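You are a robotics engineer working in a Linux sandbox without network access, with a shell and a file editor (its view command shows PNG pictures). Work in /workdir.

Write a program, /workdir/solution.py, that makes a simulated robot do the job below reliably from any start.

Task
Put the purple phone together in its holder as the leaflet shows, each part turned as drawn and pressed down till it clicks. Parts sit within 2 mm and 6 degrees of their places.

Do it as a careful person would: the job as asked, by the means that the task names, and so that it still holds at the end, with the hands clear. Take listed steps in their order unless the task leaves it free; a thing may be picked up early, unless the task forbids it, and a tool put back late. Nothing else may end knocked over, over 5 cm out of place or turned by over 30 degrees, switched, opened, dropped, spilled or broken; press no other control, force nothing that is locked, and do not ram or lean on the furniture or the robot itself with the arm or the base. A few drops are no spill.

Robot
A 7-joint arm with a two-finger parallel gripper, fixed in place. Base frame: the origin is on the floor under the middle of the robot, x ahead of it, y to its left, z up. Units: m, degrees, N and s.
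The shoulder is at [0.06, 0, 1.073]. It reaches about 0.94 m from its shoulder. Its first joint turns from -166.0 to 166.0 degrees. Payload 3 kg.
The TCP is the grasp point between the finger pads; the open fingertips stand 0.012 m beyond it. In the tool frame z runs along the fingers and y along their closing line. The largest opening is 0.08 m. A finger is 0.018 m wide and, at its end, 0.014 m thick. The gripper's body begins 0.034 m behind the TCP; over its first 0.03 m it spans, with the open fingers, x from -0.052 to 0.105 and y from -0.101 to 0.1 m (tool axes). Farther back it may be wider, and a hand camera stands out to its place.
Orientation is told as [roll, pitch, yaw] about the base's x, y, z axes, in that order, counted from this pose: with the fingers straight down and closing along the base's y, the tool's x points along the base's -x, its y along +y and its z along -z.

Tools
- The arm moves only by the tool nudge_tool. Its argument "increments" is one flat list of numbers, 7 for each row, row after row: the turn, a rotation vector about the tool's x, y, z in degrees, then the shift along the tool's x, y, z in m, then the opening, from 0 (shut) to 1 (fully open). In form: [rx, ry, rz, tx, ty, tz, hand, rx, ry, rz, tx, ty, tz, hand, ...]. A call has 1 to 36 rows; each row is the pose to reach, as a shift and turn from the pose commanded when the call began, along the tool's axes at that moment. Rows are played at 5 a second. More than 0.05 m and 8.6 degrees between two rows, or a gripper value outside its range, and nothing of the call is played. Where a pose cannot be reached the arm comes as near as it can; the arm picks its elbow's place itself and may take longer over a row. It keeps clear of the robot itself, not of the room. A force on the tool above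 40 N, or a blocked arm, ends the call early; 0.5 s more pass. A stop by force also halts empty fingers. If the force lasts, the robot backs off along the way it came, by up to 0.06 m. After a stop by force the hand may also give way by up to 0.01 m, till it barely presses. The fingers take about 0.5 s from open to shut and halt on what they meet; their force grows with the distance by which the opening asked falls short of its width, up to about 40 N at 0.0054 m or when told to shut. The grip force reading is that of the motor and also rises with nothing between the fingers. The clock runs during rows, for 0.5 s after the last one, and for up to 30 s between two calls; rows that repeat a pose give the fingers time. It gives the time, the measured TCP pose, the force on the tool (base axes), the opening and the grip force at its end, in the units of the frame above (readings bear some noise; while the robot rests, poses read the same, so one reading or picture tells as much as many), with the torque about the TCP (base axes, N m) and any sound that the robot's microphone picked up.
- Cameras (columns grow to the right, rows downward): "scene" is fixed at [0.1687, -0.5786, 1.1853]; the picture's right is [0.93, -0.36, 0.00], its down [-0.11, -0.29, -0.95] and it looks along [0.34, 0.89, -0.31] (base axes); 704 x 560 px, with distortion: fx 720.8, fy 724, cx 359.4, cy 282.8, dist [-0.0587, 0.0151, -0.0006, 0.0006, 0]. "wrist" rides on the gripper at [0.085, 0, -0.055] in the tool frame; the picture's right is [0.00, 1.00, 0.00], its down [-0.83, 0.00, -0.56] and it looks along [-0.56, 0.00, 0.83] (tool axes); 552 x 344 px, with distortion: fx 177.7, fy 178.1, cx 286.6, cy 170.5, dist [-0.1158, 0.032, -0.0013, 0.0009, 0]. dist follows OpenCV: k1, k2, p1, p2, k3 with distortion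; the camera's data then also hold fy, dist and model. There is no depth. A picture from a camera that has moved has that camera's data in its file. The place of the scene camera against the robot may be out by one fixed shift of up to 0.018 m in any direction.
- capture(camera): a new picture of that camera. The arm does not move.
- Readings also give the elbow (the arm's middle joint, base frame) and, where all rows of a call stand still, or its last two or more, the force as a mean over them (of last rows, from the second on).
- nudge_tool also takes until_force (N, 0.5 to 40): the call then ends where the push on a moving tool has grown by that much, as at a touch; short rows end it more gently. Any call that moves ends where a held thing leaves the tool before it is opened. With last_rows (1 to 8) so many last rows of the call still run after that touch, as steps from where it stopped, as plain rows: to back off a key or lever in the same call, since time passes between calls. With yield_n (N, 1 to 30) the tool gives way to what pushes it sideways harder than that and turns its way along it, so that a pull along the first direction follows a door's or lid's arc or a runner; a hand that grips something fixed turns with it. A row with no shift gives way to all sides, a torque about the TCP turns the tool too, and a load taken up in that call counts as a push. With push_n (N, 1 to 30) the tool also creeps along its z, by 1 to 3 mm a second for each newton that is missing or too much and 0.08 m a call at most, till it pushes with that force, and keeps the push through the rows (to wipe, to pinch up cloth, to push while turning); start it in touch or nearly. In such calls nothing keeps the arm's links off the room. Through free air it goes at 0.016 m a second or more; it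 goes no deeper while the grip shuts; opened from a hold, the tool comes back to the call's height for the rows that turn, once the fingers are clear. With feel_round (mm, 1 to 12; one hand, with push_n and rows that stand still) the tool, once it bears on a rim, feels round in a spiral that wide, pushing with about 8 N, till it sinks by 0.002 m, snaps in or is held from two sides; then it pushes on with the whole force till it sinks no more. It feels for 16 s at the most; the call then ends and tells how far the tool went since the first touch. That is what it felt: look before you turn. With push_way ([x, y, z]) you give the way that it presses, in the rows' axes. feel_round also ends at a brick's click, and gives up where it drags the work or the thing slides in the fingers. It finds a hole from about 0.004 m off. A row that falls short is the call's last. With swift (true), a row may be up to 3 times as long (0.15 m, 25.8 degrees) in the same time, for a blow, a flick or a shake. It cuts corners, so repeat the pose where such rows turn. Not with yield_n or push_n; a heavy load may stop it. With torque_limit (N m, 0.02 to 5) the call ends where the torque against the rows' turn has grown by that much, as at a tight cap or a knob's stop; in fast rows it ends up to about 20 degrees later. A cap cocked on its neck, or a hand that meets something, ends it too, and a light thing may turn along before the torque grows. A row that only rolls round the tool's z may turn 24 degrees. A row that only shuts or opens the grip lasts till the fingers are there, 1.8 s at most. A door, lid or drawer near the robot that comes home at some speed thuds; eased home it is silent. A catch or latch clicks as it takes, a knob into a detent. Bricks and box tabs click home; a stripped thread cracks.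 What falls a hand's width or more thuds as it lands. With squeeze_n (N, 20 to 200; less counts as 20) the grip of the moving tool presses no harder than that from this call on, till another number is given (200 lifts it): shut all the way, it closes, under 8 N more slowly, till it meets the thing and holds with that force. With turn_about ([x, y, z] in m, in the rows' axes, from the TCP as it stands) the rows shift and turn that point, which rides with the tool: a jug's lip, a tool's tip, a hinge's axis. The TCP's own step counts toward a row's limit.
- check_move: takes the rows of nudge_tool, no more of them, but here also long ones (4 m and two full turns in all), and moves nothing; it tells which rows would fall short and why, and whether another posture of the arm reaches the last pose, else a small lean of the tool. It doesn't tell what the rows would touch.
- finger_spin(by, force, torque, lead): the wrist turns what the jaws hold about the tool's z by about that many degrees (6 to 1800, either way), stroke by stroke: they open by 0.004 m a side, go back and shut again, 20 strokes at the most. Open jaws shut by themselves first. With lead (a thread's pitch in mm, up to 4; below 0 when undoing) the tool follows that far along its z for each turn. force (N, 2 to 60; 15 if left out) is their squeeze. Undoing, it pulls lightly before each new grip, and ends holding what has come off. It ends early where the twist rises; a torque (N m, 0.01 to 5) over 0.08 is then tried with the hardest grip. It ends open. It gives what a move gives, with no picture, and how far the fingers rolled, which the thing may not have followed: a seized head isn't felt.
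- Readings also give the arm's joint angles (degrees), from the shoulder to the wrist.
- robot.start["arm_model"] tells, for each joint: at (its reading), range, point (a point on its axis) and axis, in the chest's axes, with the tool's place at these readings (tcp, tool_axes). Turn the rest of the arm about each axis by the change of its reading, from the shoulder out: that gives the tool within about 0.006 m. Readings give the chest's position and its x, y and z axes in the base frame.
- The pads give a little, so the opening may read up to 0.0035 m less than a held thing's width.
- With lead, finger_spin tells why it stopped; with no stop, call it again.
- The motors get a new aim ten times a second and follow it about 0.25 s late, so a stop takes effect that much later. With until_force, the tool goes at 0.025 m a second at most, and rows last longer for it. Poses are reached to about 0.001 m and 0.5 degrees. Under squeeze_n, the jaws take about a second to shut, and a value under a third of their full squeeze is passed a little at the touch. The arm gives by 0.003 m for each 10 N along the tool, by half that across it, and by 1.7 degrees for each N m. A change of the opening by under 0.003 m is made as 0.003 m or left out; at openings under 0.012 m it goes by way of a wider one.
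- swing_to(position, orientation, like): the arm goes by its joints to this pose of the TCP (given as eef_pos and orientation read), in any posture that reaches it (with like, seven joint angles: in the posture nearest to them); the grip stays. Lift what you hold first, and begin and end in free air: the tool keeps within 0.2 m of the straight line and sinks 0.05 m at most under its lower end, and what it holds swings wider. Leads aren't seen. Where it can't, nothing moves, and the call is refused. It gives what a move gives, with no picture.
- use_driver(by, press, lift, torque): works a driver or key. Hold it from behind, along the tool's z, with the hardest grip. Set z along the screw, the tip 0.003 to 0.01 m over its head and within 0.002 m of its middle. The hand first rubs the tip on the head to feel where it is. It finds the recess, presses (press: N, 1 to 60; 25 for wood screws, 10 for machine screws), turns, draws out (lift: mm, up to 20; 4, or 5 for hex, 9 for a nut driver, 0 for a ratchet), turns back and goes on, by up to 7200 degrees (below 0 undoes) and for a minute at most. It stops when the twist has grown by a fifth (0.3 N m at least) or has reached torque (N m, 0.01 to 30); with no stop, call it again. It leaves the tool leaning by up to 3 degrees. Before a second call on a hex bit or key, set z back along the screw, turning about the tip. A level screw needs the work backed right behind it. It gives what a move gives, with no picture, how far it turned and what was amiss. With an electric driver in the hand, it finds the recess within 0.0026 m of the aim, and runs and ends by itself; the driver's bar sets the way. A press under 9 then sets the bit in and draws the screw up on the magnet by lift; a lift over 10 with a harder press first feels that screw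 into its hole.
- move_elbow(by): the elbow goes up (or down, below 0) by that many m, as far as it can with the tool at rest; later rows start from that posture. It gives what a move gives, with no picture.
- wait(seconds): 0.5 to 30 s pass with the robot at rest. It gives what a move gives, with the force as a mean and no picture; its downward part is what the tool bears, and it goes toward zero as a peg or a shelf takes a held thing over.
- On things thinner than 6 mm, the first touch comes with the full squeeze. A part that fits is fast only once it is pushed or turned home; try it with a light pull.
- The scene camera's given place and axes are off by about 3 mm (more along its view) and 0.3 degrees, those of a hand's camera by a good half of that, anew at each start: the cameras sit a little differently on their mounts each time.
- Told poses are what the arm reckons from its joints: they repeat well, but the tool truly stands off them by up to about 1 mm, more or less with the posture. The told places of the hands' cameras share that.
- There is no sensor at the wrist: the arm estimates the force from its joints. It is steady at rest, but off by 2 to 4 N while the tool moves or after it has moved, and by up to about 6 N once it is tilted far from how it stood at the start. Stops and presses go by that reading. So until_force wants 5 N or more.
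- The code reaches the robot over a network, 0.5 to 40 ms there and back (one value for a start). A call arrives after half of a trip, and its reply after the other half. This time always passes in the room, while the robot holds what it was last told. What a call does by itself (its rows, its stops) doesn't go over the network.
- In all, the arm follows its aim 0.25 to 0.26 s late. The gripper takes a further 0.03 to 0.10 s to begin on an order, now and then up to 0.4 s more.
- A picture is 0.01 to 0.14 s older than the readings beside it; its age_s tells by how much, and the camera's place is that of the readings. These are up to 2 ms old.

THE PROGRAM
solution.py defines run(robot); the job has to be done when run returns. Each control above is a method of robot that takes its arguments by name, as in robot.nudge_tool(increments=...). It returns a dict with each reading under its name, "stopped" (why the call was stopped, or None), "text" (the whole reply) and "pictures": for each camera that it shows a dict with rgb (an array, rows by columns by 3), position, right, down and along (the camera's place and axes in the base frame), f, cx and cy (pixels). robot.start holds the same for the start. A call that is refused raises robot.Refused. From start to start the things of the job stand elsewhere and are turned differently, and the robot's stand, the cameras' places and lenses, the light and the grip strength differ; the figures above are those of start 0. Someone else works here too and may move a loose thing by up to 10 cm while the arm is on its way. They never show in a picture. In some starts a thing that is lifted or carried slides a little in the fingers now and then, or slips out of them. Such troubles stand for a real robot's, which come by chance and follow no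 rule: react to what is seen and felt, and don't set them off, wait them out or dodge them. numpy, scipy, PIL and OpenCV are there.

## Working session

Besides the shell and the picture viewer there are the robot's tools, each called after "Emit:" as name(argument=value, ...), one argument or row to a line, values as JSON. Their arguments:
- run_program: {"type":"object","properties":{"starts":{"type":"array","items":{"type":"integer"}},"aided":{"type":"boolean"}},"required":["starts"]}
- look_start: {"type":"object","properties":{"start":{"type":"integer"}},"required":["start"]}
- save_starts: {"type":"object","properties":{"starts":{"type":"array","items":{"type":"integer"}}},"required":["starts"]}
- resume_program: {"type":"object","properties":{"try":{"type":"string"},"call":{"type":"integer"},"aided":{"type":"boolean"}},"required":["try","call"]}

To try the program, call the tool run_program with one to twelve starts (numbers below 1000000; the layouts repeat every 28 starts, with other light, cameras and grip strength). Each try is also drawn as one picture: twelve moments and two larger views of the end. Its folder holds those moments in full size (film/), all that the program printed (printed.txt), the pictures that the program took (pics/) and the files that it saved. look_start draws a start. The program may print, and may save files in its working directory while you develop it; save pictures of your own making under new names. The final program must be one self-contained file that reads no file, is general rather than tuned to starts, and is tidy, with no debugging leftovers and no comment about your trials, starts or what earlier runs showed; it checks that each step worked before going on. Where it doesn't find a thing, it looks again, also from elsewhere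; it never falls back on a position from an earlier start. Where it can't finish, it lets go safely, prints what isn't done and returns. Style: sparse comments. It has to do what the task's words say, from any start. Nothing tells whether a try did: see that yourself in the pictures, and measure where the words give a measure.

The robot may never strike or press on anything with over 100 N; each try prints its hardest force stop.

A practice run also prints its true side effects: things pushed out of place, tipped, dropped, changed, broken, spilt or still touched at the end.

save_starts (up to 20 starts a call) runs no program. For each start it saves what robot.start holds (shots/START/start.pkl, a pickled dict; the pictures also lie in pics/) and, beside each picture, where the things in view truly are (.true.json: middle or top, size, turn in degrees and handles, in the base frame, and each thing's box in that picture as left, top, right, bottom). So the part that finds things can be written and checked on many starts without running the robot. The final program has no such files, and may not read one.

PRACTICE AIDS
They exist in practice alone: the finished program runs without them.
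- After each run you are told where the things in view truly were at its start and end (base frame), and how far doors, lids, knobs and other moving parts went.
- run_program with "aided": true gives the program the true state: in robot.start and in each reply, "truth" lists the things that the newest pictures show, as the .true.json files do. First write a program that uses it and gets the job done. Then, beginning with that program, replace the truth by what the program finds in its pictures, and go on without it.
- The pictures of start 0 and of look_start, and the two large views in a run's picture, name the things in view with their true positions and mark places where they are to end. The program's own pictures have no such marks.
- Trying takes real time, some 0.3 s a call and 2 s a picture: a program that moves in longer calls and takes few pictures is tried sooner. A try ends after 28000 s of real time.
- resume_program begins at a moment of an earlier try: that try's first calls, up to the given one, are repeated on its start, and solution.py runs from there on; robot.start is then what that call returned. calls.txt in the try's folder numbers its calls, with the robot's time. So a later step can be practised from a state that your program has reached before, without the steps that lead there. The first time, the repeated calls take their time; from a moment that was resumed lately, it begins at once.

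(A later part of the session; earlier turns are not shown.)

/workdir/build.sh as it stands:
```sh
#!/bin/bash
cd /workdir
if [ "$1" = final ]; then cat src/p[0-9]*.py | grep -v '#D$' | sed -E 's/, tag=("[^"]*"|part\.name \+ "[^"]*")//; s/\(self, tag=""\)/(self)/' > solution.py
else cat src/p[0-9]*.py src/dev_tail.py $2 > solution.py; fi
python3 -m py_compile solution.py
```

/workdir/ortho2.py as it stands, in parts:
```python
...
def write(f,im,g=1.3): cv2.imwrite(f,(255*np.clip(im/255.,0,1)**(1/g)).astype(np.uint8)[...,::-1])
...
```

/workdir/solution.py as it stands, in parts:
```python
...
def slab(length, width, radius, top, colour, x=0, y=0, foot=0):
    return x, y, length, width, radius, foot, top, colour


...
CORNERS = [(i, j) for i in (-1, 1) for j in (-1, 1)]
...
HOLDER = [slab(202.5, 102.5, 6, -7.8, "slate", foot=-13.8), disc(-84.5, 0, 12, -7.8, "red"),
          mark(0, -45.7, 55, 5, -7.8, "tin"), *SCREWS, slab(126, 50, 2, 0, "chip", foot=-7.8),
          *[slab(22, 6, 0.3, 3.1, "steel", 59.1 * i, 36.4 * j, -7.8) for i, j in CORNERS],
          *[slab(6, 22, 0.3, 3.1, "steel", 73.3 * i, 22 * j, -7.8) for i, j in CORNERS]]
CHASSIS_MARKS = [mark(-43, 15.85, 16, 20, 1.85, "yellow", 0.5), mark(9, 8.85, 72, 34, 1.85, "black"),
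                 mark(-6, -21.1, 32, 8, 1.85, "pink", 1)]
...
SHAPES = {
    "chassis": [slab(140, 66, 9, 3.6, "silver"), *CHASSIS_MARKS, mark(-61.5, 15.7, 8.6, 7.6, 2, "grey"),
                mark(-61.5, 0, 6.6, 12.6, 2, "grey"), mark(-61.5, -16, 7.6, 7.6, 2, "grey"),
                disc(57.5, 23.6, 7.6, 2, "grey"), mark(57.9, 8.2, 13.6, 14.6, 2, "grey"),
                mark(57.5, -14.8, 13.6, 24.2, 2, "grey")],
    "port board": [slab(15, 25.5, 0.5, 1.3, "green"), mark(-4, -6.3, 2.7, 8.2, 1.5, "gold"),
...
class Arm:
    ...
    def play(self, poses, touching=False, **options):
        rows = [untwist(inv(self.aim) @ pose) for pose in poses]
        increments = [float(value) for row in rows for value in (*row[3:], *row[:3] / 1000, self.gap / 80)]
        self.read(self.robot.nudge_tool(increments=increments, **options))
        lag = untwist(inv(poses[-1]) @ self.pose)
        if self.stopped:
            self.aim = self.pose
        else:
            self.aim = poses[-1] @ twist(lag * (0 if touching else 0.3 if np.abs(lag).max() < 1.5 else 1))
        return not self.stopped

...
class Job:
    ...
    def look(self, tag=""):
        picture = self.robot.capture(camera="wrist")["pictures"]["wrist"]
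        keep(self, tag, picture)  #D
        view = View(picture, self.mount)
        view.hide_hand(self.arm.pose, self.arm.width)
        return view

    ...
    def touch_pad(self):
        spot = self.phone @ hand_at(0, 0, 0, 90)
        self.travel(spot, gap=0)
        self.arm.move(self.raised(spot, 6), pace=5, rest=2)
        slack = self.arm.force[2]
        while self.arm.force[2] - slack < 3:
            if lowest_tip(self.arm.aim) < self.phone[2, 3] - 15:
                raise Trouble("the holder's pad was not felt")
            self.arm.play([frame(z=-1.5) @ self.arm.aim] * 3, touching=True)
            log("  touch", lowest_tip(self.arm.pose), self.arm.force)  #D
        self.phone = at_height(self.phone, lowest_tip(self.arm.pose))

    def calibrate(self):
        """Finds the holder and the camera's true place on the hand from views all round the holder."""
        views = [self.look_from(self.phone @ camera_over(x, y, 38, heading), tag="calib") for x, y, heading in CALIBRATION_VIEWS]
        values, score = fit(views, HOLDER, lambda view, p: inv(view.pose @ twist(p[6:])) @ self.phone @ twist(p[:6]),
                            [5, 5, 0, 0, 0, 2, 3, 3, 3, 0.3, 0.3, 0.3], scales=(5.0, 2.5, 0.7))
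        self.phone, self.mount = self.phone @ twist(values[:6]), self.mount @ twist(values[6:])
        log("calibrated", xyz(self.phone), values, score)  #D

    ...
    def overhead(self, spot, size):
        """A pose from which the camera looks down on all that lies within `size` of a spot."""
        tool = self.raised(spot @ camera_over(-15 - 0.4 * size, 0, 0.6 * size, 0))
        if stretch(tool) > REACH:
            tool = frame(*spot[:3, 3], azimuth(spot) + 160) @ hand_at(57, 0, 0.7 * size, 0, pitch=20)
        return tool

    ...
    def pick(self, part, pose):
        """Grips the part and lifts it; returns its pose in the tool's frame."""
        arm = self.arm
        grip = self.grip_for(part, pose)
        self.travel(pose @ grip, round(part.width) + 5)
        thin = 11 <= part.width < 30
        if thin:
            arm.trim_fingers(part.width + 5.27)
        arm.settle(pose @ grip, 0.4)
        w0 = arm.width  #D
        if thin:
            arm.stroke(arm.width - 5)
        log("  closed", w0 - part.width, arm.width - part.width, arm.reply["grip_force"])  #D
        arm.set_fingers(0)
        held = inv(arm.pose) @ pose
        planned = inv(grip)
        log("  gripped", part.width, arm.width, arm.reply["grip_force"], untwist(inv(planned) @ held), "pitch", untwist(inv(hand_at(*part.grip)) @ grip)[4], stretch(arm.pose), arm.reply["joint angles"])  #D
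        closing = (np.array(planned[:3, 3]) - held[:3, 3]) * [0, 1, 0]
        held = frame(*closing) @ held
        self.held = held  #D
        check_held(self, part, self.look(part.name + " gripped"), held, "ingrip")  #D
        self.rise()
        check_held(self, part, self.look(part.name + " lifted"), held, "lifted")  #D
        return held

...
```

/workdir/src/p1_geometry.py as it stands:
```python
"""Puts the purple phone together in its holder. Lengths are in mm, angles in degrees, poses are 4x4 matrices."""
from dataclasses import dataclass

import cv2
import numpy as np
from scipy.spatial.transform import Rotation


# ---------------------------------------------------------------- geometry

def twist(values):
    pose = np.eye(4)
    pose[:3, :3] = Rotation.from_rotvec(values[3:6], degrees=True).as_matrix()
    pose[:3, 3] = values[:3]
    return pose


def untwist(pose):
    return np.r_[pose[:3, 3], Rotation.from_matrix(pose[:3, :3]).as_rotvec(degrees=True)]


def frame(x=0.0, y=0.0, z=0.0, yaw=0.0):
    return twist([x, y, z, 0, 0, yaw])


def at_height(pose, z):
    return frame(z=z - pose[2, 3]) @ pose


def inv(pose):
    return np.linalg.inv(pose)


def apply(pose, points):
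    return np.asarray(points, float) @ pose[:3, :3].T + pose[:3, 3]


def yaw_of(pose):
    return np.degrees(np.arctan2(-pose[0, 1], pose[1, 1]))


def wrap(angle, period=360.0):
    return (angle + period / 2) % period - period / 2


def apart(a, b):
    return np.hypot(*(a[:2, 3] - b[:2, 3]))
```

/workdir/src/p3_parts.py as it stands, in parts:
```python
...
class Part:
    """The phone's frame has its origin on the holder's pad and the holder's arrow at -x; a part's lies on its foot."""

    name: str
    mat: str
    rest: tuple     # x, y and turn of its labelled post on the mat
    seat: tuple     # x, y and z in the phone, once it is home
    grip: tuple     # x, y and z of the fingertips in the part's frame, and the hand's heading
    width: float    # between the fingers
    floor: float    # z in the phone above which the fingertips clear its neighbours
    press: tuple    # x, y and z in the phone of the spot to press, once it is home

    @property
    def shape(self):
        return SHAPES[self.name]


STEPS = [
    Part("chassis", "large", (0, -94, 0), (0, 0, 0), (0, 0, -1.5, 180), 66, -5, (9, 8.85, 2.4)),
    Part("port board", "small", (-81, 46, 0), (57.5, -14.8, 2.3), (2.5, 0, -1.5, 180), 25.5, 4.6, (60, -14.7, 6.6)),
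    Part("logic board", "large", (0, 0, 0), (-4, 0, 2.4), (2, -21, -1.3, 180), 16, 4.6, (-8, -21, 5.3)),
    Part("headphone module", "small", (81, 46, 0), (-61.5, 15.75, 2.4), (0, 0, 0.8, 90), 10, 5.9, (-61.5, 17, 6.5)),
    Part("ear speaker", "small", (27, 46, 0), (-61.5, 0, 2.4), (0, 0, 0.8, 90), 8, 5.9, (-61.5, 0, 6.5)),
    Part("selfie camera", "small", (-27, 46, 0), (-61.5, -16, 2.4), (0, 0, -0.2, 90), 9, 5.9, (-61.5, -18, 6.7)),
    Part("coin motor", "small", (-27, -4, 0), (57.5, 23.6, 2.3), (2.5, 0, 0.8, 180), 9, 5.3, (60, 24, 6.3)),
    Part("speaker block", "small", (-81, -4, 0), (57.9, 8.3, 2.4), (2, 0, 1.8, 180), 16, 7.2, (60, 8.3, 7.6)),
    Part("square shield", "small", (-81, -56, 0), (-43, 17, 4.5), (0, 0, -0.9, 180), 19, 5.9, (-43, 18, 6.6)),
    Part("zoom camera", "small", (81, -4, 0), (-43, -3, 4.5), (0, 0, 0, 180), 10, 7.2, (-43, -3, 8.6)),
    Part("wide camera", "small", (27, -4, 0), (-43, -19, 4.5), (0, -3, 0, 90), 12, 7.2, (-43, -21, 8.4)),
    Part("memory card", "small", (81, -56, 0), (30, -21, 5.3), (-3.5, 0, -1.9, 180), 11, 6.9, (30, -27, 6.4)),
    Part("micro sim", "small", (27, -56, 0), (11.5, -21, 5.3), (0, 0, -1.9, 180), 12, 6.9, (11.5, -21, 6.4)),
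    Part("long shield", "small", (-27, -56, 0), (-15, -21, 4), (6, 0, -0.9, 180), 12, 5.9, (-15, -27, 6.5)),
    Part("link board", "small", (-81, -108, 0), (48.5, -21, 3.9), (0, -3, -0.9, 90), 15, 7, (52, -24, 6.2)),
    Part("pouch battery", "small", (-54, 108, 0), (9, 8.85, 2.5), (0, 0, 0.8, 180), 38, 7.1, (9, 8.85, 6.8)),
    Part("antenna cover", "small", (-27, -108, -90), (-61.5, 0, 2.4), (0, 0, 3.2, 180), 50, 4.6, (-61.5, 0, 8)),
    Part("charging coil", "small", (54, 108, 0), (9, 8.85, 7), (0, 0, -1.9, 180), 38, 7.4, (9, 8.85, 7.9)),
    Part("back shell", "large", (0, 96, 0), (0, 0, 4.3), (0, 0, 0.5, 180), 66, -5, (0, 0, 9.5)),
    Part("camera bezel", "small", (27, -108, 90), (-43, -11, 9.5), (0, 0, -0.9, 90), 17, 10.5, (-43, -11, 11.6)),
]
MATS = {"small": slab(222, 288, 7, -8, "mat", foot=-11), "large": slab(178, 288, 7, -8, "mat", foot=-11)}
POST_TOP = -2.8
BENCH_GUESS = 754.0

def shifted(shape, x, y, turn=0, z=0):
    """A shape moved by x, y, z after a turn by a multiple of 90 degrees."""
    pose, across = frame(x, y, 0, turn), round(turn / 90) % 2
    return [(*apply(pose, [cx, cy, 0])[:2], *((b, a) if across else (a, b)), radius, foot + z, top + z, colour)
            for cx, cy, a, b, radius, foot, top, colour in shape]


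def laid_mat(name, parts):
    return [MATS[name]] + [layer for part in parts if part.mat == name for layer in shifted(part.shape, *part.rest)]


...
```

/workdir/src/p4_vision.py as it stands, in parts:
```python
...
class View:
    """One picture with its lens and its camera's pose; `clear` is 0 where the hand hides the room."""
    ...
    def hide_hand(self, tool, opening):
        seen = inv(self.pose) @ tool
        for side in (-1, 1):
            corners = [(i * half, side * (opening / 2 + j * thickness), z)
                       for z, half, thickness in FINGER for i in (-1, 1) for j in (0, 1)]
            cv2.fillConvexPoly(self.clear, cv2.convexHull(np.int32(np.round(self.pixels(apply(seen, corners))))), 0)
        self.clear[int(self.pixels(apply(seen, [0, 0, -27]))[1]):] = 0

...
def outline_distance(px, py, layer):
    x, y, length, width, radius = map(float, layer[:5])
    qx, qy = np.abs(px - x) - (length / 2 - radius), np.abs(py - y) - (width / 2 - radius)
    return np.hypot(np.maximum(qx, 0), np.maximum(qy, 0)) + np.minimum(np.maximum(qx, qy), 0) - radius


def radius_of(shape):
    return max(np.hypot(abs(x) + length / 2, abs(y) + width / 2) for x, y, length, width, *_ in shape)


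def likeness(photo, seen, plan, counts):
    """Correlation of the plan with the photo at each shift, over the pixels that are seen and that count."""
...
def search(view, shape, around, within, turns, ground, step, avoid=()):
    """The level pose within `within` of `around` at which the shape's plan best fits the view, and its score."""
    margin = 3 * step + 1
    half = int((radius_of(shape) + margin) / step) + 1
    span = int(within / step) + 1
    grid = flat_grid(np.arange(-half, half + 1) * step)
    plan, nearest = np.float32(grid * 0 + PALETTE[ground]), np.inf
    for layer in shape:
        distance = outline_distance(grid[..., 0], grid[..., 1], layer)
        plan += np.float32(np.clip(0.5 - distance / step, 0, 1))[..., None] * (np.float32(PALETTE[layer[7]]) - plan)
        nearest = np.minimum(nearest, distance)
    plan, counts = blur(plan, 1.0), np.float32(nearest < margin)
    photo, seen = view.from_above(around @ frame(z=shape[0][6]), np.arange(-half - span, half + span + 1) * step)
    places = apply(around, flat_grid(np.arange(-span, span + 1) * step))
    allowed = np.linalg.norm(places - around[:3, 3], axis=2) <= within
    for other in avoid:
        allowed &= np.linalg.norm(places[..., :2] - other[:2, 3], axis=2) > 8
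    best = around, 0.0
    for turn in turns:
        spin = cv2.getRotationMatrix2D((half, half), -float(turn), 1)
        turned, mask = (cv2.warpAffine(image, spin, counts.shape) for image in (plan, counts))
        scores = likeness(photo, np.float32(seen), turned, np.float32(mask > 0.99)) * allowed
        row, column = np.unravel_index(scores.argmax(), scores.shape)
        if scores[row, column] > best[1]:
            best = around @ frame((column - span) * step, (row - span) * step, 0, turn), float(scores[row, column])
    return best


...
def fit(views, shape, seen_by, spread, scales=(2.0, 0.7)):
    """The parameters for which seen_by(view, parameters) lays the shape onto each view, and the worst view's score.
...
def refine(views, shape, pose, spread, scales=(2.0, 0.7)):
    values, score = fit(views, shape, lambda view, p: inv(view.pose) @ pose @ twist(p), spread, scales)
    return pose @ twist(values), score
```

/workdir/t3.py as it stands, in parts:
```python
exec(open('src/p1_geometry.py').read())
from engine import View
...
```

View /workdir/tmp/sheet.png

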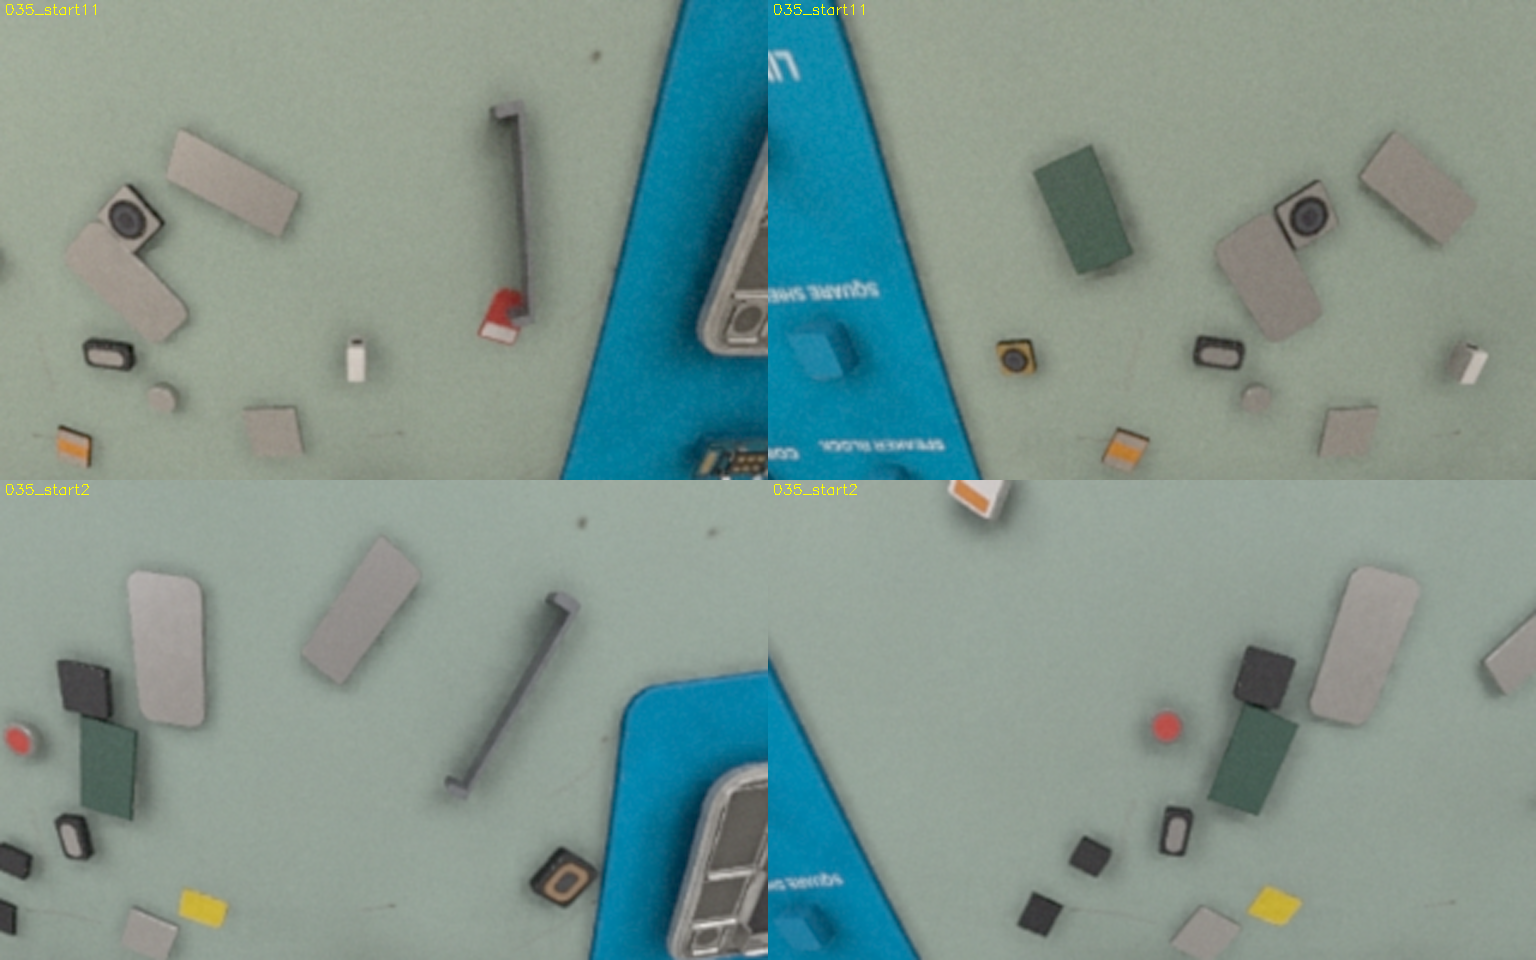

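```bash
cd /workdir
cp -r src src_v1
python3 - <<'E'
import re
p='src/p1_geometry.py'; s=open(p).read()
s=s.replace("from dataclasses import dataclass\n","from dataclasses import dataclass, replace\n")
s=s.replace('''def wrap(angle''','''def tilt_of(pose):
    return np.degrees(np.arccos(min(pose[2, 2], 1.0)))


def levelled(pose):
    return frame(*pose[:3, 3], yaw_of(pose))


def wrap(angle''')
open(p,'w').write(s)

p='src/p3_parts.py'; s=open(p).read()
s=s.replace('''    press: tuple    # x, y and z in the phone of the spot to press, once it is home

    @property
    def shape(self):
        return SHAPES[self.name]
''','''    press: tuple    # x, y and z in the phone of the spot to press, once it is home

    @property
    def shape(self):
        return SHAPES[self.name]

    @property
    def body(self):
        return max(self.shape, key=lambda layer: layer[2] * layer[3])

    @property
    def size(self):
        return radius_of(self.shape)

    @property
    def is_card(self):
        return self.body[6] < 0.8
''')
for a,b in [('(0, 0, -1.5, 180), 66, -5, (9','(0, 0, -3, 180), 66, -5, (9'),('(2.5, 0, -1.5, 180), 25.5','(2.5, 0, -2.3, 180), 25.5'),('(2, -21, -1.3, 180)','(2, -21, -2.3, 180)'),
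 ('(0, 0, 0.8, 90), 10','(0, 0, -1.5, 90), 10'),('(0, 0, 0.8, 90), 8','(0, 0, -1.5, 90), 8'),('(0, 0, -0.2, 90), 9','(0, 0, -2, 90), 9'),('(2.5, 0, 0.8, 180)','(2.5, 0, -1.5, 180)'),
 ('(2, 0, 1.8, 180)','(2, 0, -0.5, 180)'),('(0, 0, -0.9, 180), 19','(0, 0, -2, 180), 19'),('(0, 0, 0, 180), 10','(0, 0, -2, 180), 10'),('(0, -3, 0, 90), 12','(0, -3, -2, 90), 12'),
 ('(-3.5, 0, -1.9, 180)','(-3.5, 0, -2.4, 180)'),('(0, 0, -1.9, 180), 12','(0, 0, -2.4, 180), 12'),('(6, 0, -0.9, 180)','(6, 0, -2, 180)'),('(0, -3, -0.9, 90)','(0, -3, -1.8, 90)'),
 ('(0, 0, 0.8, 180), 38','(0, 0, -1.5, 180), 38'),('(0, 0, 3.2, 180), 50','(0, 0, 1, 180), 50'),('(0, 0, -1.9, 180), 38','(0, 0, -2.8, 180), 38'),('(0, 0, 0.5, 180), 66','(0, 0, -1, 180), 66'),('(0, 0, -0.9, 90), 17','(0, 0, -2, 90), 17')]:
    assert s.count(a)==1,a; s=s.replace(a,b)
s=s.replace('''POST_TOP = -2.8
''','''BAY_GUIDES = [slab(9, 9, 0, 7.7, "silver", 9 + 35 * i, 8.85 + 16 * j) for i, j in CORNERS]
POST_TOP, TABLE = -2.8, -13.8
GROUNDS = {"mat": -8.0, "table": TABLE, "slate": -5.0, "silver": 3.0}  # colour: its height in the phone's frame
''')
s=s.replace('''KIT = [''','''def posts(name):
    return [layer for part in STEPS if part.mat == name for layer in shifted(
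        [slab(0.7 * length, 0.7 * width, 0, 0, "mat", x, y, -8) for x, y, length, width, _, foot, *_ in part.shape
         if foot == 0], *part.rest)]


KIT = [''')
open(p,'w').write(s)

p='src/p4_vision.py'; s=open(p).read()
s=s.replace('''        scores = likeness(photo, np.float32(seen), turned, np.float32(mask > 0.99)) * allowed
''','''        scores = likeness(photo, np.float32(seen), turned, np.float32(mask > 0.99)) * allowed - 0.0002 * abs(turn)
''')
open(p,'w').write(s)
E
cat > src/p5_arm.py <<'E'


# ---------------------------------------------------------------- the arm

SHOULDER = np.array([60.0, 0.0, 1073.0])
REACH = 695.0
TIP = frame(z=12)
CAMERA_OFFSET = 85.0


class Trouble(Exception):
    """A step did not work."""


def hand_at(x, y, z, heading, pitch=0.0):
    """The tool's pose with the fingertips at x, y, z; the camera trails the heading."""
    return frame(x, y, z, heading) @ twist([0, 0, 0, 0, 180 + pitch, 0]) @ inv(TIP)


def camera_over(x, y, z, heading):
    return frame(x, y, z, heading) @ hand_at(CAMERA_OFFSET, 0, 0, 0)


def lowest_tip(tool):
    return apply(tool @ TIP, [(-9, 0, 0), (9, 0, 0)])[:, 2].min()


def stretch(tool):
    """How far the arm's wrist is from its shoulder."""
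    out = apply(tool, [0, 0, -207]) - SHOULDER
    across = out - (out @ tool[:3, 2]) * tool[:3, 2]
    return np.linalg.norm(out - 88 * across / np.linalg.norm(across))


def outward(tool):
    direction = tool[:2, 3] - SHOULDER[:2]
    return direction / np.linalg.norm(direction)


def azimuth(tool):
    return np.degrees(np.arctan2(*outward(tool)[::-1]))


def within_reach(tool):
    while stretch(tool) > REACH:
        tool = frame(*-5 * outward(tool)) @ tool
    return tool


def winding(tool):
    """How far the arm's last joint is from the middle of its range."""
    return wrap(azimuth(tool) - yaw_of(tool) + 45)


def path(start, end, pace):
    turn = azimuth(end) - azimuth(start) - winding(end) + winding(start)
    lean = untwist(frame(yaw=-turn) @ end @ inv(start))[3:]
    shift = end[:3, 3] - start[:3, 3]
    count = int(max(np.linalg.norm(shift) / pace, (abs(turn) + np.linalg.norm(lean)) / 8)) + 1
    poses = []
    for share in np.arange(1, count + 1) / count:
        pose = frame(yaw=turn * share) @ twist([0, 0, 0, *lean * share]) @ start
        pose[:3, 3] = start[:3, 3] + shift * share
        poses.append(pose)
    return poses


class Arm:
    """Moves to absolute poses by keeping track of the pose last commanded."""

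    def __init__(self, robot):
        self.robot, self.dice, self.clicks = robot, np.random.default_rng(0), 0
        self.read(robot.start)
        self.aim, self.gap = self.pose, min(self.width, 80.0)

    def read(self, reply):
        self.pose = frame(*np.array(reply["eef_pos"]) * 1000)
        self.pose[:3, :3] = Rotation.from_euler("xyz", reply["orientation"], degrees=True).as_matrix() * [-1, 1, -1]
        self.width = reply["gripper_width"] * 1000
        self.push = reply.get("mean force", reply["force"])[2]
        self.clicks += any(sound in str(reply.get("heard")) for sound in ("snap", "click"))
        self.stopped = reply.get("stopped")
        self.reply = reply  #D
        if self.stopped or reply.get("heard") or "reach" in reply["text"]: log("   >>", self.stopped and self.stopped[:60], reply.get("heard"), [l[-60:] for l in reply["text"].split("\n") if "reach" in l], reply["force"], reply["joint angles"])  #D

    def play(self, poses, touching=False, **options):
        """Plays one row for each pose; a stop is a trouble unless a touch is expected."""
        rows = [untwist(inv(self.aim) @ pose) for pose in poses]
        increments = [float(value) for row in rows for value in (*row[3:], *row[:3] / 1000, self.gap / 80)]
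        self.read(self.robot.nudge_tool(increments=increments, **options))
        lag = untwist(inv(poses[-1]) @ self.pose)
        if self.stopped or "out of reach" in self.reply_text:
            self.aim = self.pose
        else:
            self.aim = poses[-1] @ twist(lag * (0 if touching else 0.3 if np.abs(lag).max() < 1.5 else 1))
        if self.stopped and not touching:
            raise Trouble(self.stopped)

    def move(self, *stops, pace=35.0, rest=1, **options):
        poses = [pose for start, end in zip((self.aim, *stops), stops) for pose in path(start, end, pace)]
        if len(poses) + rest > 36:
            self.play(poses[:30], **options)
            poses = path(self.aim, stops[-1], pace)[:36 - rest]
        self.play(poses + poses[-1:] * rest, **options)

    def settle(self, target, tolerance, radius=0.0):
        """The joints come to rest in coarse steps, so the aim is varied a little till the fingertips land well."""
        aim = target
        for attempt in range(12):
            self.move(aim, pace=10, rest=2)
            error = (self.pose @ TIP - target @ TIP)[:3, 3] * [1, 1, 0.5]
            miss = np.linalg.norm([*error, 0.6 * radius * np.radians(wrap(yaw_of(self.pose) - yaw_of(target)))])
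            if miss < tolerance * (1 + 0.08 * attempt) or error[2] > 0.6:
                break
            aim = target @ TIP @ twist(self.dice.normal(0, [0.05, 0.05, 0.15, 0.12, 0.12, 0.06])) @ inv(TIP)
        log("   settle", attempt + 1, untwist(inv(target) @ self.pose), self.push)  #D
        if apart(self.pose, target) > 3:
            raise Trouble("the hand did not reach its place")

    def feel_down(self, lowest, step=0.7):
        """Lowers the fingertips till they bear lightly on something or are at the height `lowest`."""
        self.play([self.aim] * 2)
        slack = self.push
        while self.push - slack < 2.5 and not self.stopped:
            if lowest_tip(self.aim) < lowest:
                return False
            self.play([frame(z=-step) @ self.aim] * 3, touching=True)
        return True

    def set_fingers(self, gap, squeeze=20):
        self.gap = float(np.clip(gap, 0, 80))
        self.play([self.aim], touching=True, squeeze_n=squeeze)

    def stroke(self, *gaps):
        increments = [float(value) for gap in gaps for value in (0, 0, 0, 0, 0, 0, gap / 80)]
        self.read(self.robot.nudge_tool(increments=increments, squeeze_n=200))
        self.gap = gaps[-1]
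        return self.width - self.gap

    def trim_fingers(self, gap):
        """The jaws move in whole millimetres from where they stand; long quick strokes give them a new fraction."""
        for attempt, strokes in enumerate([[]] + [[80], [30, 5], [80, 80]] * 12):
            first = wrap(self.stroke(*strokes, gap + 3), 1)
            if abs(first) < 0.3:
                second = self.stroke(gap)
                if abs(second) < 0.45 and abs(first + second) / 2 < 0.08 + 0.003 * attempt:
                    break
        else:
            self.stroke(gap)
        self.gap = self.width
E
python3 - <<'E'
p='/workdir/src/p5_arm.py'; s=open(p).read()
s=s.replace('''        if self.stopped or "out of reach" in self.reply_text:\n''','''        if self.stopped:\n''')
open(p,'w').write(s)
E
cat > src/p6_job.py <<'E'


# ---------------------------------------------------------------- the job

CRUISE, CARRY = 20.0, 14.0  # heights of the fingertips in the phone's frame
CALIBRATION_VIEWS = [(-60, -25, 45), (-40, -32, 90), (40, -32, 90), (60, -25, 135), (85, 0, 180), (-10, 0, 180),
                     (60, 30, 225)]
PHONE_VIEWS = [(75, 0, 180), (0, 0, 180), (0, -40, 90)]
SEARCH_GRID = [(x, y) for x in range(-330, 400, 115) for y in (-150, -35, 80)]
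FIRMEST_PRESS = 31.0
ATTEMPTS = 8


@dataclass
class Grip:
    tool: np.ndarray
    width: float
    grounded: bool  # the fingertips have to feel for the ground beside the part
    usual: bool     # the part can go into the phone in this grip


class Job:
    def __init__(self, robot):
        self.robot, self.arm = robot, Arm(robot)
        self.mount = np.eye(4)
        self.phone = frame(450, 200, BENCH_GUESS)
        self.mats = {}
        self.levels = {name: [] for name in MATS}
        self.left = list(STEPS)

    # ---- getting about

    def raised(self, tool, height=CRUISE):
        return frame(z=max(0.0, self.phone[2, 3] + height - lowest_tip(tool))) @ tool

    def rise(self, height=CRUISE):
        above = self.raised(self.arm.aim, height)
        if above[2, 3] > self.arm.aim[2, 3] + 2:
            self.arm.move(above, pace=10, rest=0)

    def travel(self, tool, gap):
        """Takes the empty hand to a pose, or to above it if it lies below the cruising height."""
        self.rise()
        self.arm.gap = min(gap, 80)
        self.arm.move(self.raised(tool))

    def look_from(self, tool, gap=80):
        self.travel(within_reach(self.raised(tool)), gap)
        reply = self.robot.capture(camera="wrist")
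        keep(self, reply["pictures"]["wrist"])  #D
        view = View(reply["pictures"]["wrist"], self.mount)
        view.hide_hand(self.arm.pose, self.arm.width)
        return view

    def overhead(self, spot, size):
        """A pose from which the camera looks down on all that lies within `size` of a spot."""
        tool = self.raised(spot @ camera_over(-15 - 0.4 * size, 0, 0.6 * size, 0))
        if stretch(tool) > REACH or abs(winding(tool)) > 130:
            pitch = 20 if stretch(tool) > REACH - 60 else 0
            tool = frame(*spot[:3, 3], azimuth(spot) + 160) @ hand_at(57, 0, 0.7 * size, 0, pitch)
        return tool

    # ---- the work place

    def survey(self):
        return self.look_from(self.phone @ camera_over(0, -170, 260, 90))

    def holder_guesses(self):
        scene = View(self.robot.start["pictures"]["scene"])
        yield search(scene, KIT, self.phone, 600, np.arange(-135, 45, 7.5), "table", 8)[0]
        for bearing in (30, 65, -5, 100, -40):
            spot = frame(yaw=bearing) @ frame(650, 0, BENCH_GUESS, -90)
            view = self.look_from(spot @ camera_over(0, -200, 280, 90))
            yield search(view, HOLDER, spot, 280, np.arange(-90, 91, 6), "table", 4)[0]

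    def find_holder(self):
        for self.phone in self.holder_guesses():
            view = self.survey()
            pose, score = search(view, HOLDER, self.phone, 100, np.arange(-21, 22, 3), "table", 2.5)
            log("survey", xyz(pose), score)  #D
            if score > 0.6:
                self.phone = refine([view], HOLDER, pose, [5, 5, 0, 0, 0, 3])[0]
                return
        raise Trouble("the holder was not found")

    def touch_pad(self):
        spot = self.phone @ hand_at(0, 0, 0, 90)
        self.travel(spot, 0)
        self.arm.move(self.raised(spot, 6), pace=5)
        if not self.arm.feel_down(self.phone[2, 3] - 15, step=1.5):
            raise Trouble("the holder's pad was not felt")
        self.phone = at_height(self.phone, lowest_tip(self.arm.pose))

    def calibrate(self):
        """Finds the holder and the camera's true place on the hand from views all round the holder."""
        for height in (38, 50):
            views = [self.look_from(self.phone @ camera_over(x, y, height, heading))
                     for x, y, heading in CALIBRATION_VIEWS]
            values, score = fit(views, HOLDER, lambda view, p: inv(view.pose @ twist(p[6:])) @ self.phone @ twist(p[:6]),
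                                [5, 5, 0, 0, 0, 2, 3, 3, 3, 0.3, 0.3, 0.3], scales=(5.0, 2.5, 0.7))
            self.phone, self.mount = self.phone @ twist(values[:6]), self.mount @ twist(values[6:])
            log("calibrated", xyz(self.phone), values, score)  #D
            if score > 0.3:
                return
        raise Trouble("the holder could not be measured")

    def find_mat(self, name):
        shape = laid_mat(name, self.left)
        around = self.mats.get(name, self.phone @ frame(240 if name == "small" else -230, -30, POST_TOP))
        for view_pose in (self.phone @ camera_over(0, -170, 260, 90), around @ camera_over(0, -170, 260, 90)):
            view = self.look_from(view_pose)
            pose, score = search(view, shape, around, 160, np.arange(-44, 45, 2), "table", 3)
            log(name, xyz(inv(self.phone) @ pose), score)  #D
            if score > 0.6:
                self.mats[name] = refine([view], [MATS[name]], pose, [5, 5, 0, 0, 0, 3])[0]
                return
        raise Trouble(f"the mat with the {name} parts was not found")

    def post(self, part):
        x, y, turn = part.rest
        return self.mats[part.mat] @ frame(x, y, 0, turn)

    def seat(self, part):
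        return self.phone @ frame(*part.seat)

    def relief(self, points, part):
        """The height of whatever lies under each point, other than the part itself."""
        others = [other for other in self.left if other.name != part.name]
        built = [layer for done in STEPS if done not in self.left
                 for layer in shifted(done.shape, *done.seat[:2], z=done.seat[2])]
        things = [(pose, laid_mat(name, others) + posts(name)) for name, pose in self.mats.items()]
        heights = np.full(len(points), self.phone[2, 3] + TABLE)
        for pose, shape in things + [(self.phone, HOLDER + built + BAY_GUIDES * bool(built))]:
            x, y, _ = apply(inv(pose), points).T
            for layer in shape:
                heights = np.where(outline_distance(x, y, layer) < 0, np.maximum(heights, pose[2, 3] + layer[6]), heights)
        return heights

    # ---- finding a part

    def find_on_post(self, part):
        post, gap = self.post(part), round(part.width) + 5
        view = self.look_from(self.overhead(post @ frame(yaw=part.grip[3]), part.size), gap)
        pose, score = search(view, part.shape, post, 12, np.arange(-9, 10, 3), "mat", max(0.5, part.size / 60))
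        log("  search", xyz(inv(post) @ pose), score)  #D
        if score < 0.38 or apart(pose, post) > 7:
            return None
        views = [view, self.look_from(self.usual_grip(part, pose), gap)]
        pose, score = refine(views, part.shape, pose, [2, 2, 1, 0, 0, 4])
        log("  refine", xyz(inv(post) @ pose), score, truth(self, part, pose))  #D
        if score < 0.13 or apart(pose, post) > 7 or abs(pose[2, 3] - post[2, 3]) > 2.5:
            return None
        self.levels[part.mat].append(pose[2, 3])
        return at_height(pose, np.median(self.levels[part.mat] + [post[2, 3]] * 2))

    def sightings(self, part, view, around, within, step):
        """The best place for the part on each kind of ground, best first; its look-alikes are left out."""
        alike = [self.post(other) if other in self.left else self.seat(other) for other in STEPS
                 if other.name != part.name and max(other.size, part.size) < 20]
        turns = np.arange(-180, 180, np.clip(120 * step / part.size, 4, 15))
        found = [(*search(view, part.shape, at_height(around, self.phone[2, 3] + height), within, turns, ground, step,
                          alike), ground) for ground, height in GROUNDS.items()]
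        return sorted(found, key=lambda sighting: -sighting[1])

    def inspect(self, part, guess):
        """A close look from three sides at what may be the part; gives its pose and how sure that is."""
        spot = frame(*guess[:3, 3], yaw_of(self.phone))
        views = [self.look_from(self.overhead(spot @ frame(yaw=180), part.size + 8))]
        pose, likely, ground = self.sightings(part, views[0], guess, 14, max(0.5, part.size / 50))[0]
        log("  close", xyz(inv(self.phone) @ pose), likely, ground)  #D
        if likely < 0.35:
            return pose, 0.0
        spot = frame(*pose[:3, 3], yaw_of(self.phone))
        views += [self.look_from(spot @ hand_at(-10, 0, 0, heading)) for heading in (180, 90)]
        pose, score = refine(views, part.shape, pose, [5, 5, 6, 8, 8, 5], scales=(5.0, 2.5, 0.7))
        log("  fitted", xyz(inv(self.phone) @ pose), tilt_of(pose), score, truth(self, part, pose))  #D
        return pose, likely * (score > 0.12)

    def hunt(self, part, last):
        """Looks for a part that is not on its post, first round the place where it was last."""
        for name in MATS:
            self.find_mat(name)
        grid = sorted((self.phone @ frame(x, y) for x, y in SEARCH_GRID), key=lambda spot: apart(spot, last))
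        best, best_score, tried = None, 0.45, []
        for spot in [last, self.post(part)] + grid:
            spot = frame(*spot[:2, 3], self.phone[2, 3] + POST_TOP, yaw_of(self.phone))
            view = self.look_from(self.overhead(spot @ frame(yaw=180), 100))
            around = frame(*spot[:3, 3], yaw_of(last))
            for guess, likely, ground in self.sightings(part, view, around, 90, max(0.9, part.size / 30))[:2]:
                log("  sighted", xyz(inv(self.phone) @ guess), likely, ground, truth(self, part, guess))  #D
                if likely < 0.4 or any(apart(guess, other) < 10 for other in tried):
                    continue
                tried.append(guess)
                pose, score = self.inspect(part, guess)
                if score > 0.65:
                    return pose
                if score > best_score:
                    best, best_score = pose, score
            if best is not None and len(tried) > 3:
                break
        if best is None:
            raise Trouble(f"the {part.name} was not found")
        return best

    # ---- handling a part

    def usual_grip(self, part, pose):
        """The hand upright if the arm reaches that far, else leaning as little as will do."""
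        x, y, z, heading = part.grip
        leeway = 33 if part.width > 60 else 0
        tools = [pose @ hand_at(x - leeway * pitch / 24, y, z, heading, pitch)
                 for pitch in sorted(range(-24, 25, 3), key=abs)]
        return min(tools, key=lambda tool: max(stretch(tool), REACH))

    def free_grip(self, part, pose):
        """The grip on a stray part in which the fingers reach furthest down its sides."""
        x, y, *sides, _, _, top, _ = part.body
        options = [(self.usual_grip(part, levelled(pose)), part.width, 0.0)]
        for heading in (0, 90, 180, 270):
            length, width = sides[::-1] if heading % 180 else sides
            for shift in np.arange(-int(length / 6 + 1), int(length / 6 + 1) + 1) * 3.0 if width < 70 else ():
                spot = levelled(pose @ frame(x, y, 0, heading) @ frame(shift))
                options.append((spot @ hand_at(0, 0, part.grip[2], 0), width, 0.6 + 0.04 * abs(shift)))
        best, best_score = None, -np.inf
        for tool, width, cost in options:
            if abs(winding(tool)) > 135 or stretch(tool) > REACH + 5:
                continue
            soles = [(i, side * (width / 2 + j), 12) for i in range(-10, 11, 2) for j in np.arange(0.5, 19, 2)
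                     for side in (-1, 1)]
            sink = part.width / 2 * abs((inv(tool) @ pose)[1, 2])
            wanted, ground = lowest_tip(tool) - sink, self.relief(apply(tool, soles), part).max()
            bite = top - part.grip[2] - max(ground - wanted, 0)
            if min(bite, 3) - cost > best_score and bite > (1.5 if part.is_card else 0.5):
                best_score = min(bite, 3) - cost
                best = Grip(frame(z=max(wanted, ground) - lowest_tip(tool)) @ tool, width, ground > wanted - 1,
                            cost == 0 and tilt_of(pose) < 6)
        if best is None:
            raise Trouble(f"there is no room for the fingers beside the {part.name}")
        log("  free grip", xyz(inv(pose) @ best.tool @ TIP), best.width, best.grounded, best.usual, best_score)  #D
        return best

    def pick(self, part, pose, grip):
        """Grips the part and lifts it; returns its pose in the tool's frame."""
        arm = self.arm
        self.travel(grip.tool, round(grip.width) + 5)
        gently = 11 <= grip.width < 30 and not grip.grounded
        if gently:
            arm.trim_fingers(grip.width + 5.27)
        if grip.grounded:
            arm.settle(frame(z=3) @ grip.tool, 0.4)
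            arm.feel_down(lowest_tip(grip.tool) - 2.5)
        else:
            arm.settle(grip.tool, 0.4)
        # A thin part is easily kicked over, so the jaws first stop just short of it.
        if gently:
            arm.stroke(arm.width - 5)
        w1 = arm.width  #D
        arm.set_fingers(0)
        log("  gripped", grip.width, arm.width, w1, truth(self, part, pose))  #D
        if not -2.6 - 0.004 * tilt_of(pose) * grip.width < arm.width - grip.width < 1.5:
            raise Trouble(f"the {part.name} is not held by its sides")
        held = inv(arm.pose) @ levelled(pose)
        held[1, 3] = (inv(grip.tool) @ pose)[1, 3]
        self.rise(CARRY)
        return held

    def lane(self, part, held):
        """Stops on the way off the mat that keep a small part from passing over the others."""
        x, y, turn = part.rest
        if part.size > 30 or apart(self.arm.aim @ held, self.post(part)) > 10 or x < -60:
            return []
        y += 26 if y < 40 else -25
        return [self.mats[part.mat] @ frame(along, y, 0, turn) @ inv(held) for along in (x - 15, -100)]

    def carry(self, *stops):
        self.arm.move(*[self.raised(stop, CARRY) for stop in stops], pace=24)

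    def place(self, part, held):
        tool = self.raised(self.seat(part) @ frame(z=1.4) @ inv(held), part.floor)
        self.carry(*self.lane(part, held), tool)
        log("  held", self.arm.width, truth(self, part, self.arm.pose @ held))  #D
        self.arm.settle(tool, 0.22, part.size)
        log("  release", self.arm.width, xyz(inv(self.seat(part)) @ self.arm.pose @ held))  #D
        self.let_go()
        log("  placed", truth(self, part, self.seat(part)))  #D

    def put_back(self, part, held):
        tools = [self.post(part) @ frame(z=0.5, yaw=turn) @ inv(held) for turn in sorted(range(-90, 91, 10), key=abs)]
        tool = within_reach(min(tools, key=lambda tool: max(abs(winding(tool)), 135)))
        self.carry(tool)
        self.arm.move(tool, pace=4, touching=True, until_force=10)
        self.let_go()
        log("  put back", truth(self, part, self.post(part)))  #D

    def let_go(self):
        self.arm.set_fingers(max(12.5, self.arm.width + 5))
        self.rise()

    def press(self, part):
        """Presses with the shut fingers, in steps that grow with the force, till the part clicks."""
        arm, clicks = self.arm, self.arm.clicks
        spot = self.phone @ hand_at(*part.press, part.grip[3])
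        self.travel(spot, 0)
        arm.set_fingers(0)
        arm.move(frame(z=3.5) @ spot, pace=10, rest=3)
        slack, force, depth = arm.push, 0.0, -1.8
        trace = []  #D
        while arm.clicks == clicks and not arm.stopped and depth < 20:
            depth += 0.8 + 0.1 * max(force, 0)
            arm.play([frame(*-0.2 * max(depth, 0) * outward(spot), -depth) @ spot] * 3, touching=True)
            force, proud = arm.push - slack, lowest_tip(arm.pose) - lowest_tip(spot)
            trace.append("%.1f/%.0f" % (proud, force))  #D
            if force > (FIRMEST_PRESS if proud < 2.4 and part is not STEPS[0] else 10):
                break
        log("  press", arm.clicks > clicks, " ".join(trace))  #D
        self.rise()
        return proud

    def check_chassis(self, proud):
        """The chassis has no catch: it is home when it lies flat on the pad, and then it tells the phone's place."""
        views = [self.look_from(self.phone @ camera_over(x, y, CRUISE, heading)) for x, y, heading in PHONE_VIEWS]
        pose, score = refine(views, CHASSIS_MARKS, self.phone, [2, 2, 1, 0, 0, 1])
        offset = untwist(inv(self.phone) @ pose)
        log("phone", offset, score, proud)  #D
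        if score < 0.3 or proud > 1 or np.abs(offset).max() > 1.8:
            return False
        self.phone = at_height(pose, self.phone[2, 3])
        return True

    def install(self, part):
        log(part.name)  #D
        clicks, last, problem = self.arm.clicks, None, "it would not go home"
        for _ in range(ATTEMPTS):
            try:
                pose = self.find_on_post(part) if last is None or apart(last, self.post(part)) < 25 else None
                if pose is not None:
                    grip = Grip(self.usual_grip(part, pose), part.width, False, True)
                else:
                    pose = self.hunt(part, self.post(part) if last is None else last)
                    grip = self.free_grip(part, pose)
                last = pose
                held = self.pick(part, pose, grip)
                try:
                    (self.place if grip.usual else self.put_back)(part, held)
                finally:
                    last = self.arm.pose @ held
                if grip.usual and self.arm.clicks == clicks:
                    proud = self.press(part)
                    if part is STEPS[0] and self.check_chassis(proud):
                        return
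            except Trouble as trouble:
                log("  TROUBLE", trouble, truth(self, part, self.phone))  #D
                problem = trouble
                self.let_go()
            if self.arm.clicks > clicks:
                return
        raise Trouble(problem)

    def run(self):
        try:
            self.find_holder()
            self.touch_pad()
            self.calibrate()
            for name in MATS:
                self.find_mat(name)
            for part in STEPS:
                self.install(part)
                self.left.remove(part)
        except (Trouble, self.robot.Refused) as trouble:
            print(f"Stopped: {trouble}. Not fitted: {', '.join(part.name for part in self.left)}.")
            self.let_go()
        self.travel(frame(z=150) @ self.raised(self.arm.aim), 80)


def run(robot):
    Job(robot).run()
E
cat > src/dev_tail.py <<'E'


import pickle, time, sys
np.set_printoptions(precision=2, suppress=True, linewidth=200)
LOG = open('log.txt', 'w'); T0 = time.time(); TRUTH = {}; INJECT = {}
def log(*a): print(f"{time.time()-T0:4.0f}", *[round(float(x), 2) if isinstance(x, (float, np.floating)) else x for x in a], flush=True, file=LOG)
def xyz(T): return np.r_[T[:3, 3], yaw_of(T)]
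def keep(job, picture):
    tag = job.left[0].name + " " + sys._getframe(2).f_code.co_name if job.left else "end"
    with open("pics.pkl", "ab") as f: pickle.dump(dict(tag=tag, pic=picture, tool=job.arm.pose, width=job.arm.width, mount=job.mount, phone=job.phone, mats=dict(job.mats), truth=TRUTH.get("now"), t=time.time()-T0), f)
def truth(job, part, pose):
    t = [t for t in TRUTH.get("now") or [] if t["name"].endswith(part.name)]
    return "T<%.1f %.1f %.1f y%.0f t%d>" % (*apply(inv(levelled(pose)), np.array(t[0]["centre"]) * 1000), wrap(t[0]["yaw"] - yaw_of(pose)), t[0]["tilt"]) if t else "T<>"
class Spy:
    def __init__(s, r): s.r = r; s.start = r.start; s.Refused = r.Refused
    def __getattr__(s, k):
        def call(**kw):
            share = INJECT.pop("drop", None) if k == "nudge_tool" else None
            if share is not None:
                rows = np.reshape(kw["increments"], (-1, 7)); n = int(share * (len(rows) - 1))
                rows[n:, 6] = min((INJECT["width"] + 4) / 80, 1); kw["increments"] = [float(x) for x in rows[:n + 3].ravel()]
            o = getattr(s.r, k)(**kw)
            if share is not None: o = dict(o, stopped="INJECTED: the held thing left the tool")
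            t = o.get("truth"); TRUTH["now"] = t["things"] if isinstance(t, dict) and "things" in t else t
            return o
        return call
_run = run
def run(robot): _run(Spy(robot))
E
cat > x18.py <<'E'

_carry=Job.carry; DROPPED=set(); RNG=[]
def carry(self,*stops):
    part=self.left[0]
    if not RNG: RNG.append(np.random.default_rng(int(self.mats["small"][0,3]*1000)))
    if part.name not in DROPPED and not part.is_card:
        DROPPED.add(part.name); INJECT.update(drop=RNG[0].uniform(0,1),width=self.arm.width)
    _carry(self,*stops)
Job.carry=carry
_install=Job.install
def install(self,part):
    try: _install(self,part)
    except Trouble as e:
        log("  GIVEUP",e)
        if part.name in("chassis","logic board"): raise
Job.install=install
ATTEMPTS=4
SEARCH_GRID=[(x,y) for x in (-115,0,115,230) for y in (-35,)]
E
./build.sh dev x18.py; grep -c "" solution.py
```

```text
1016
```

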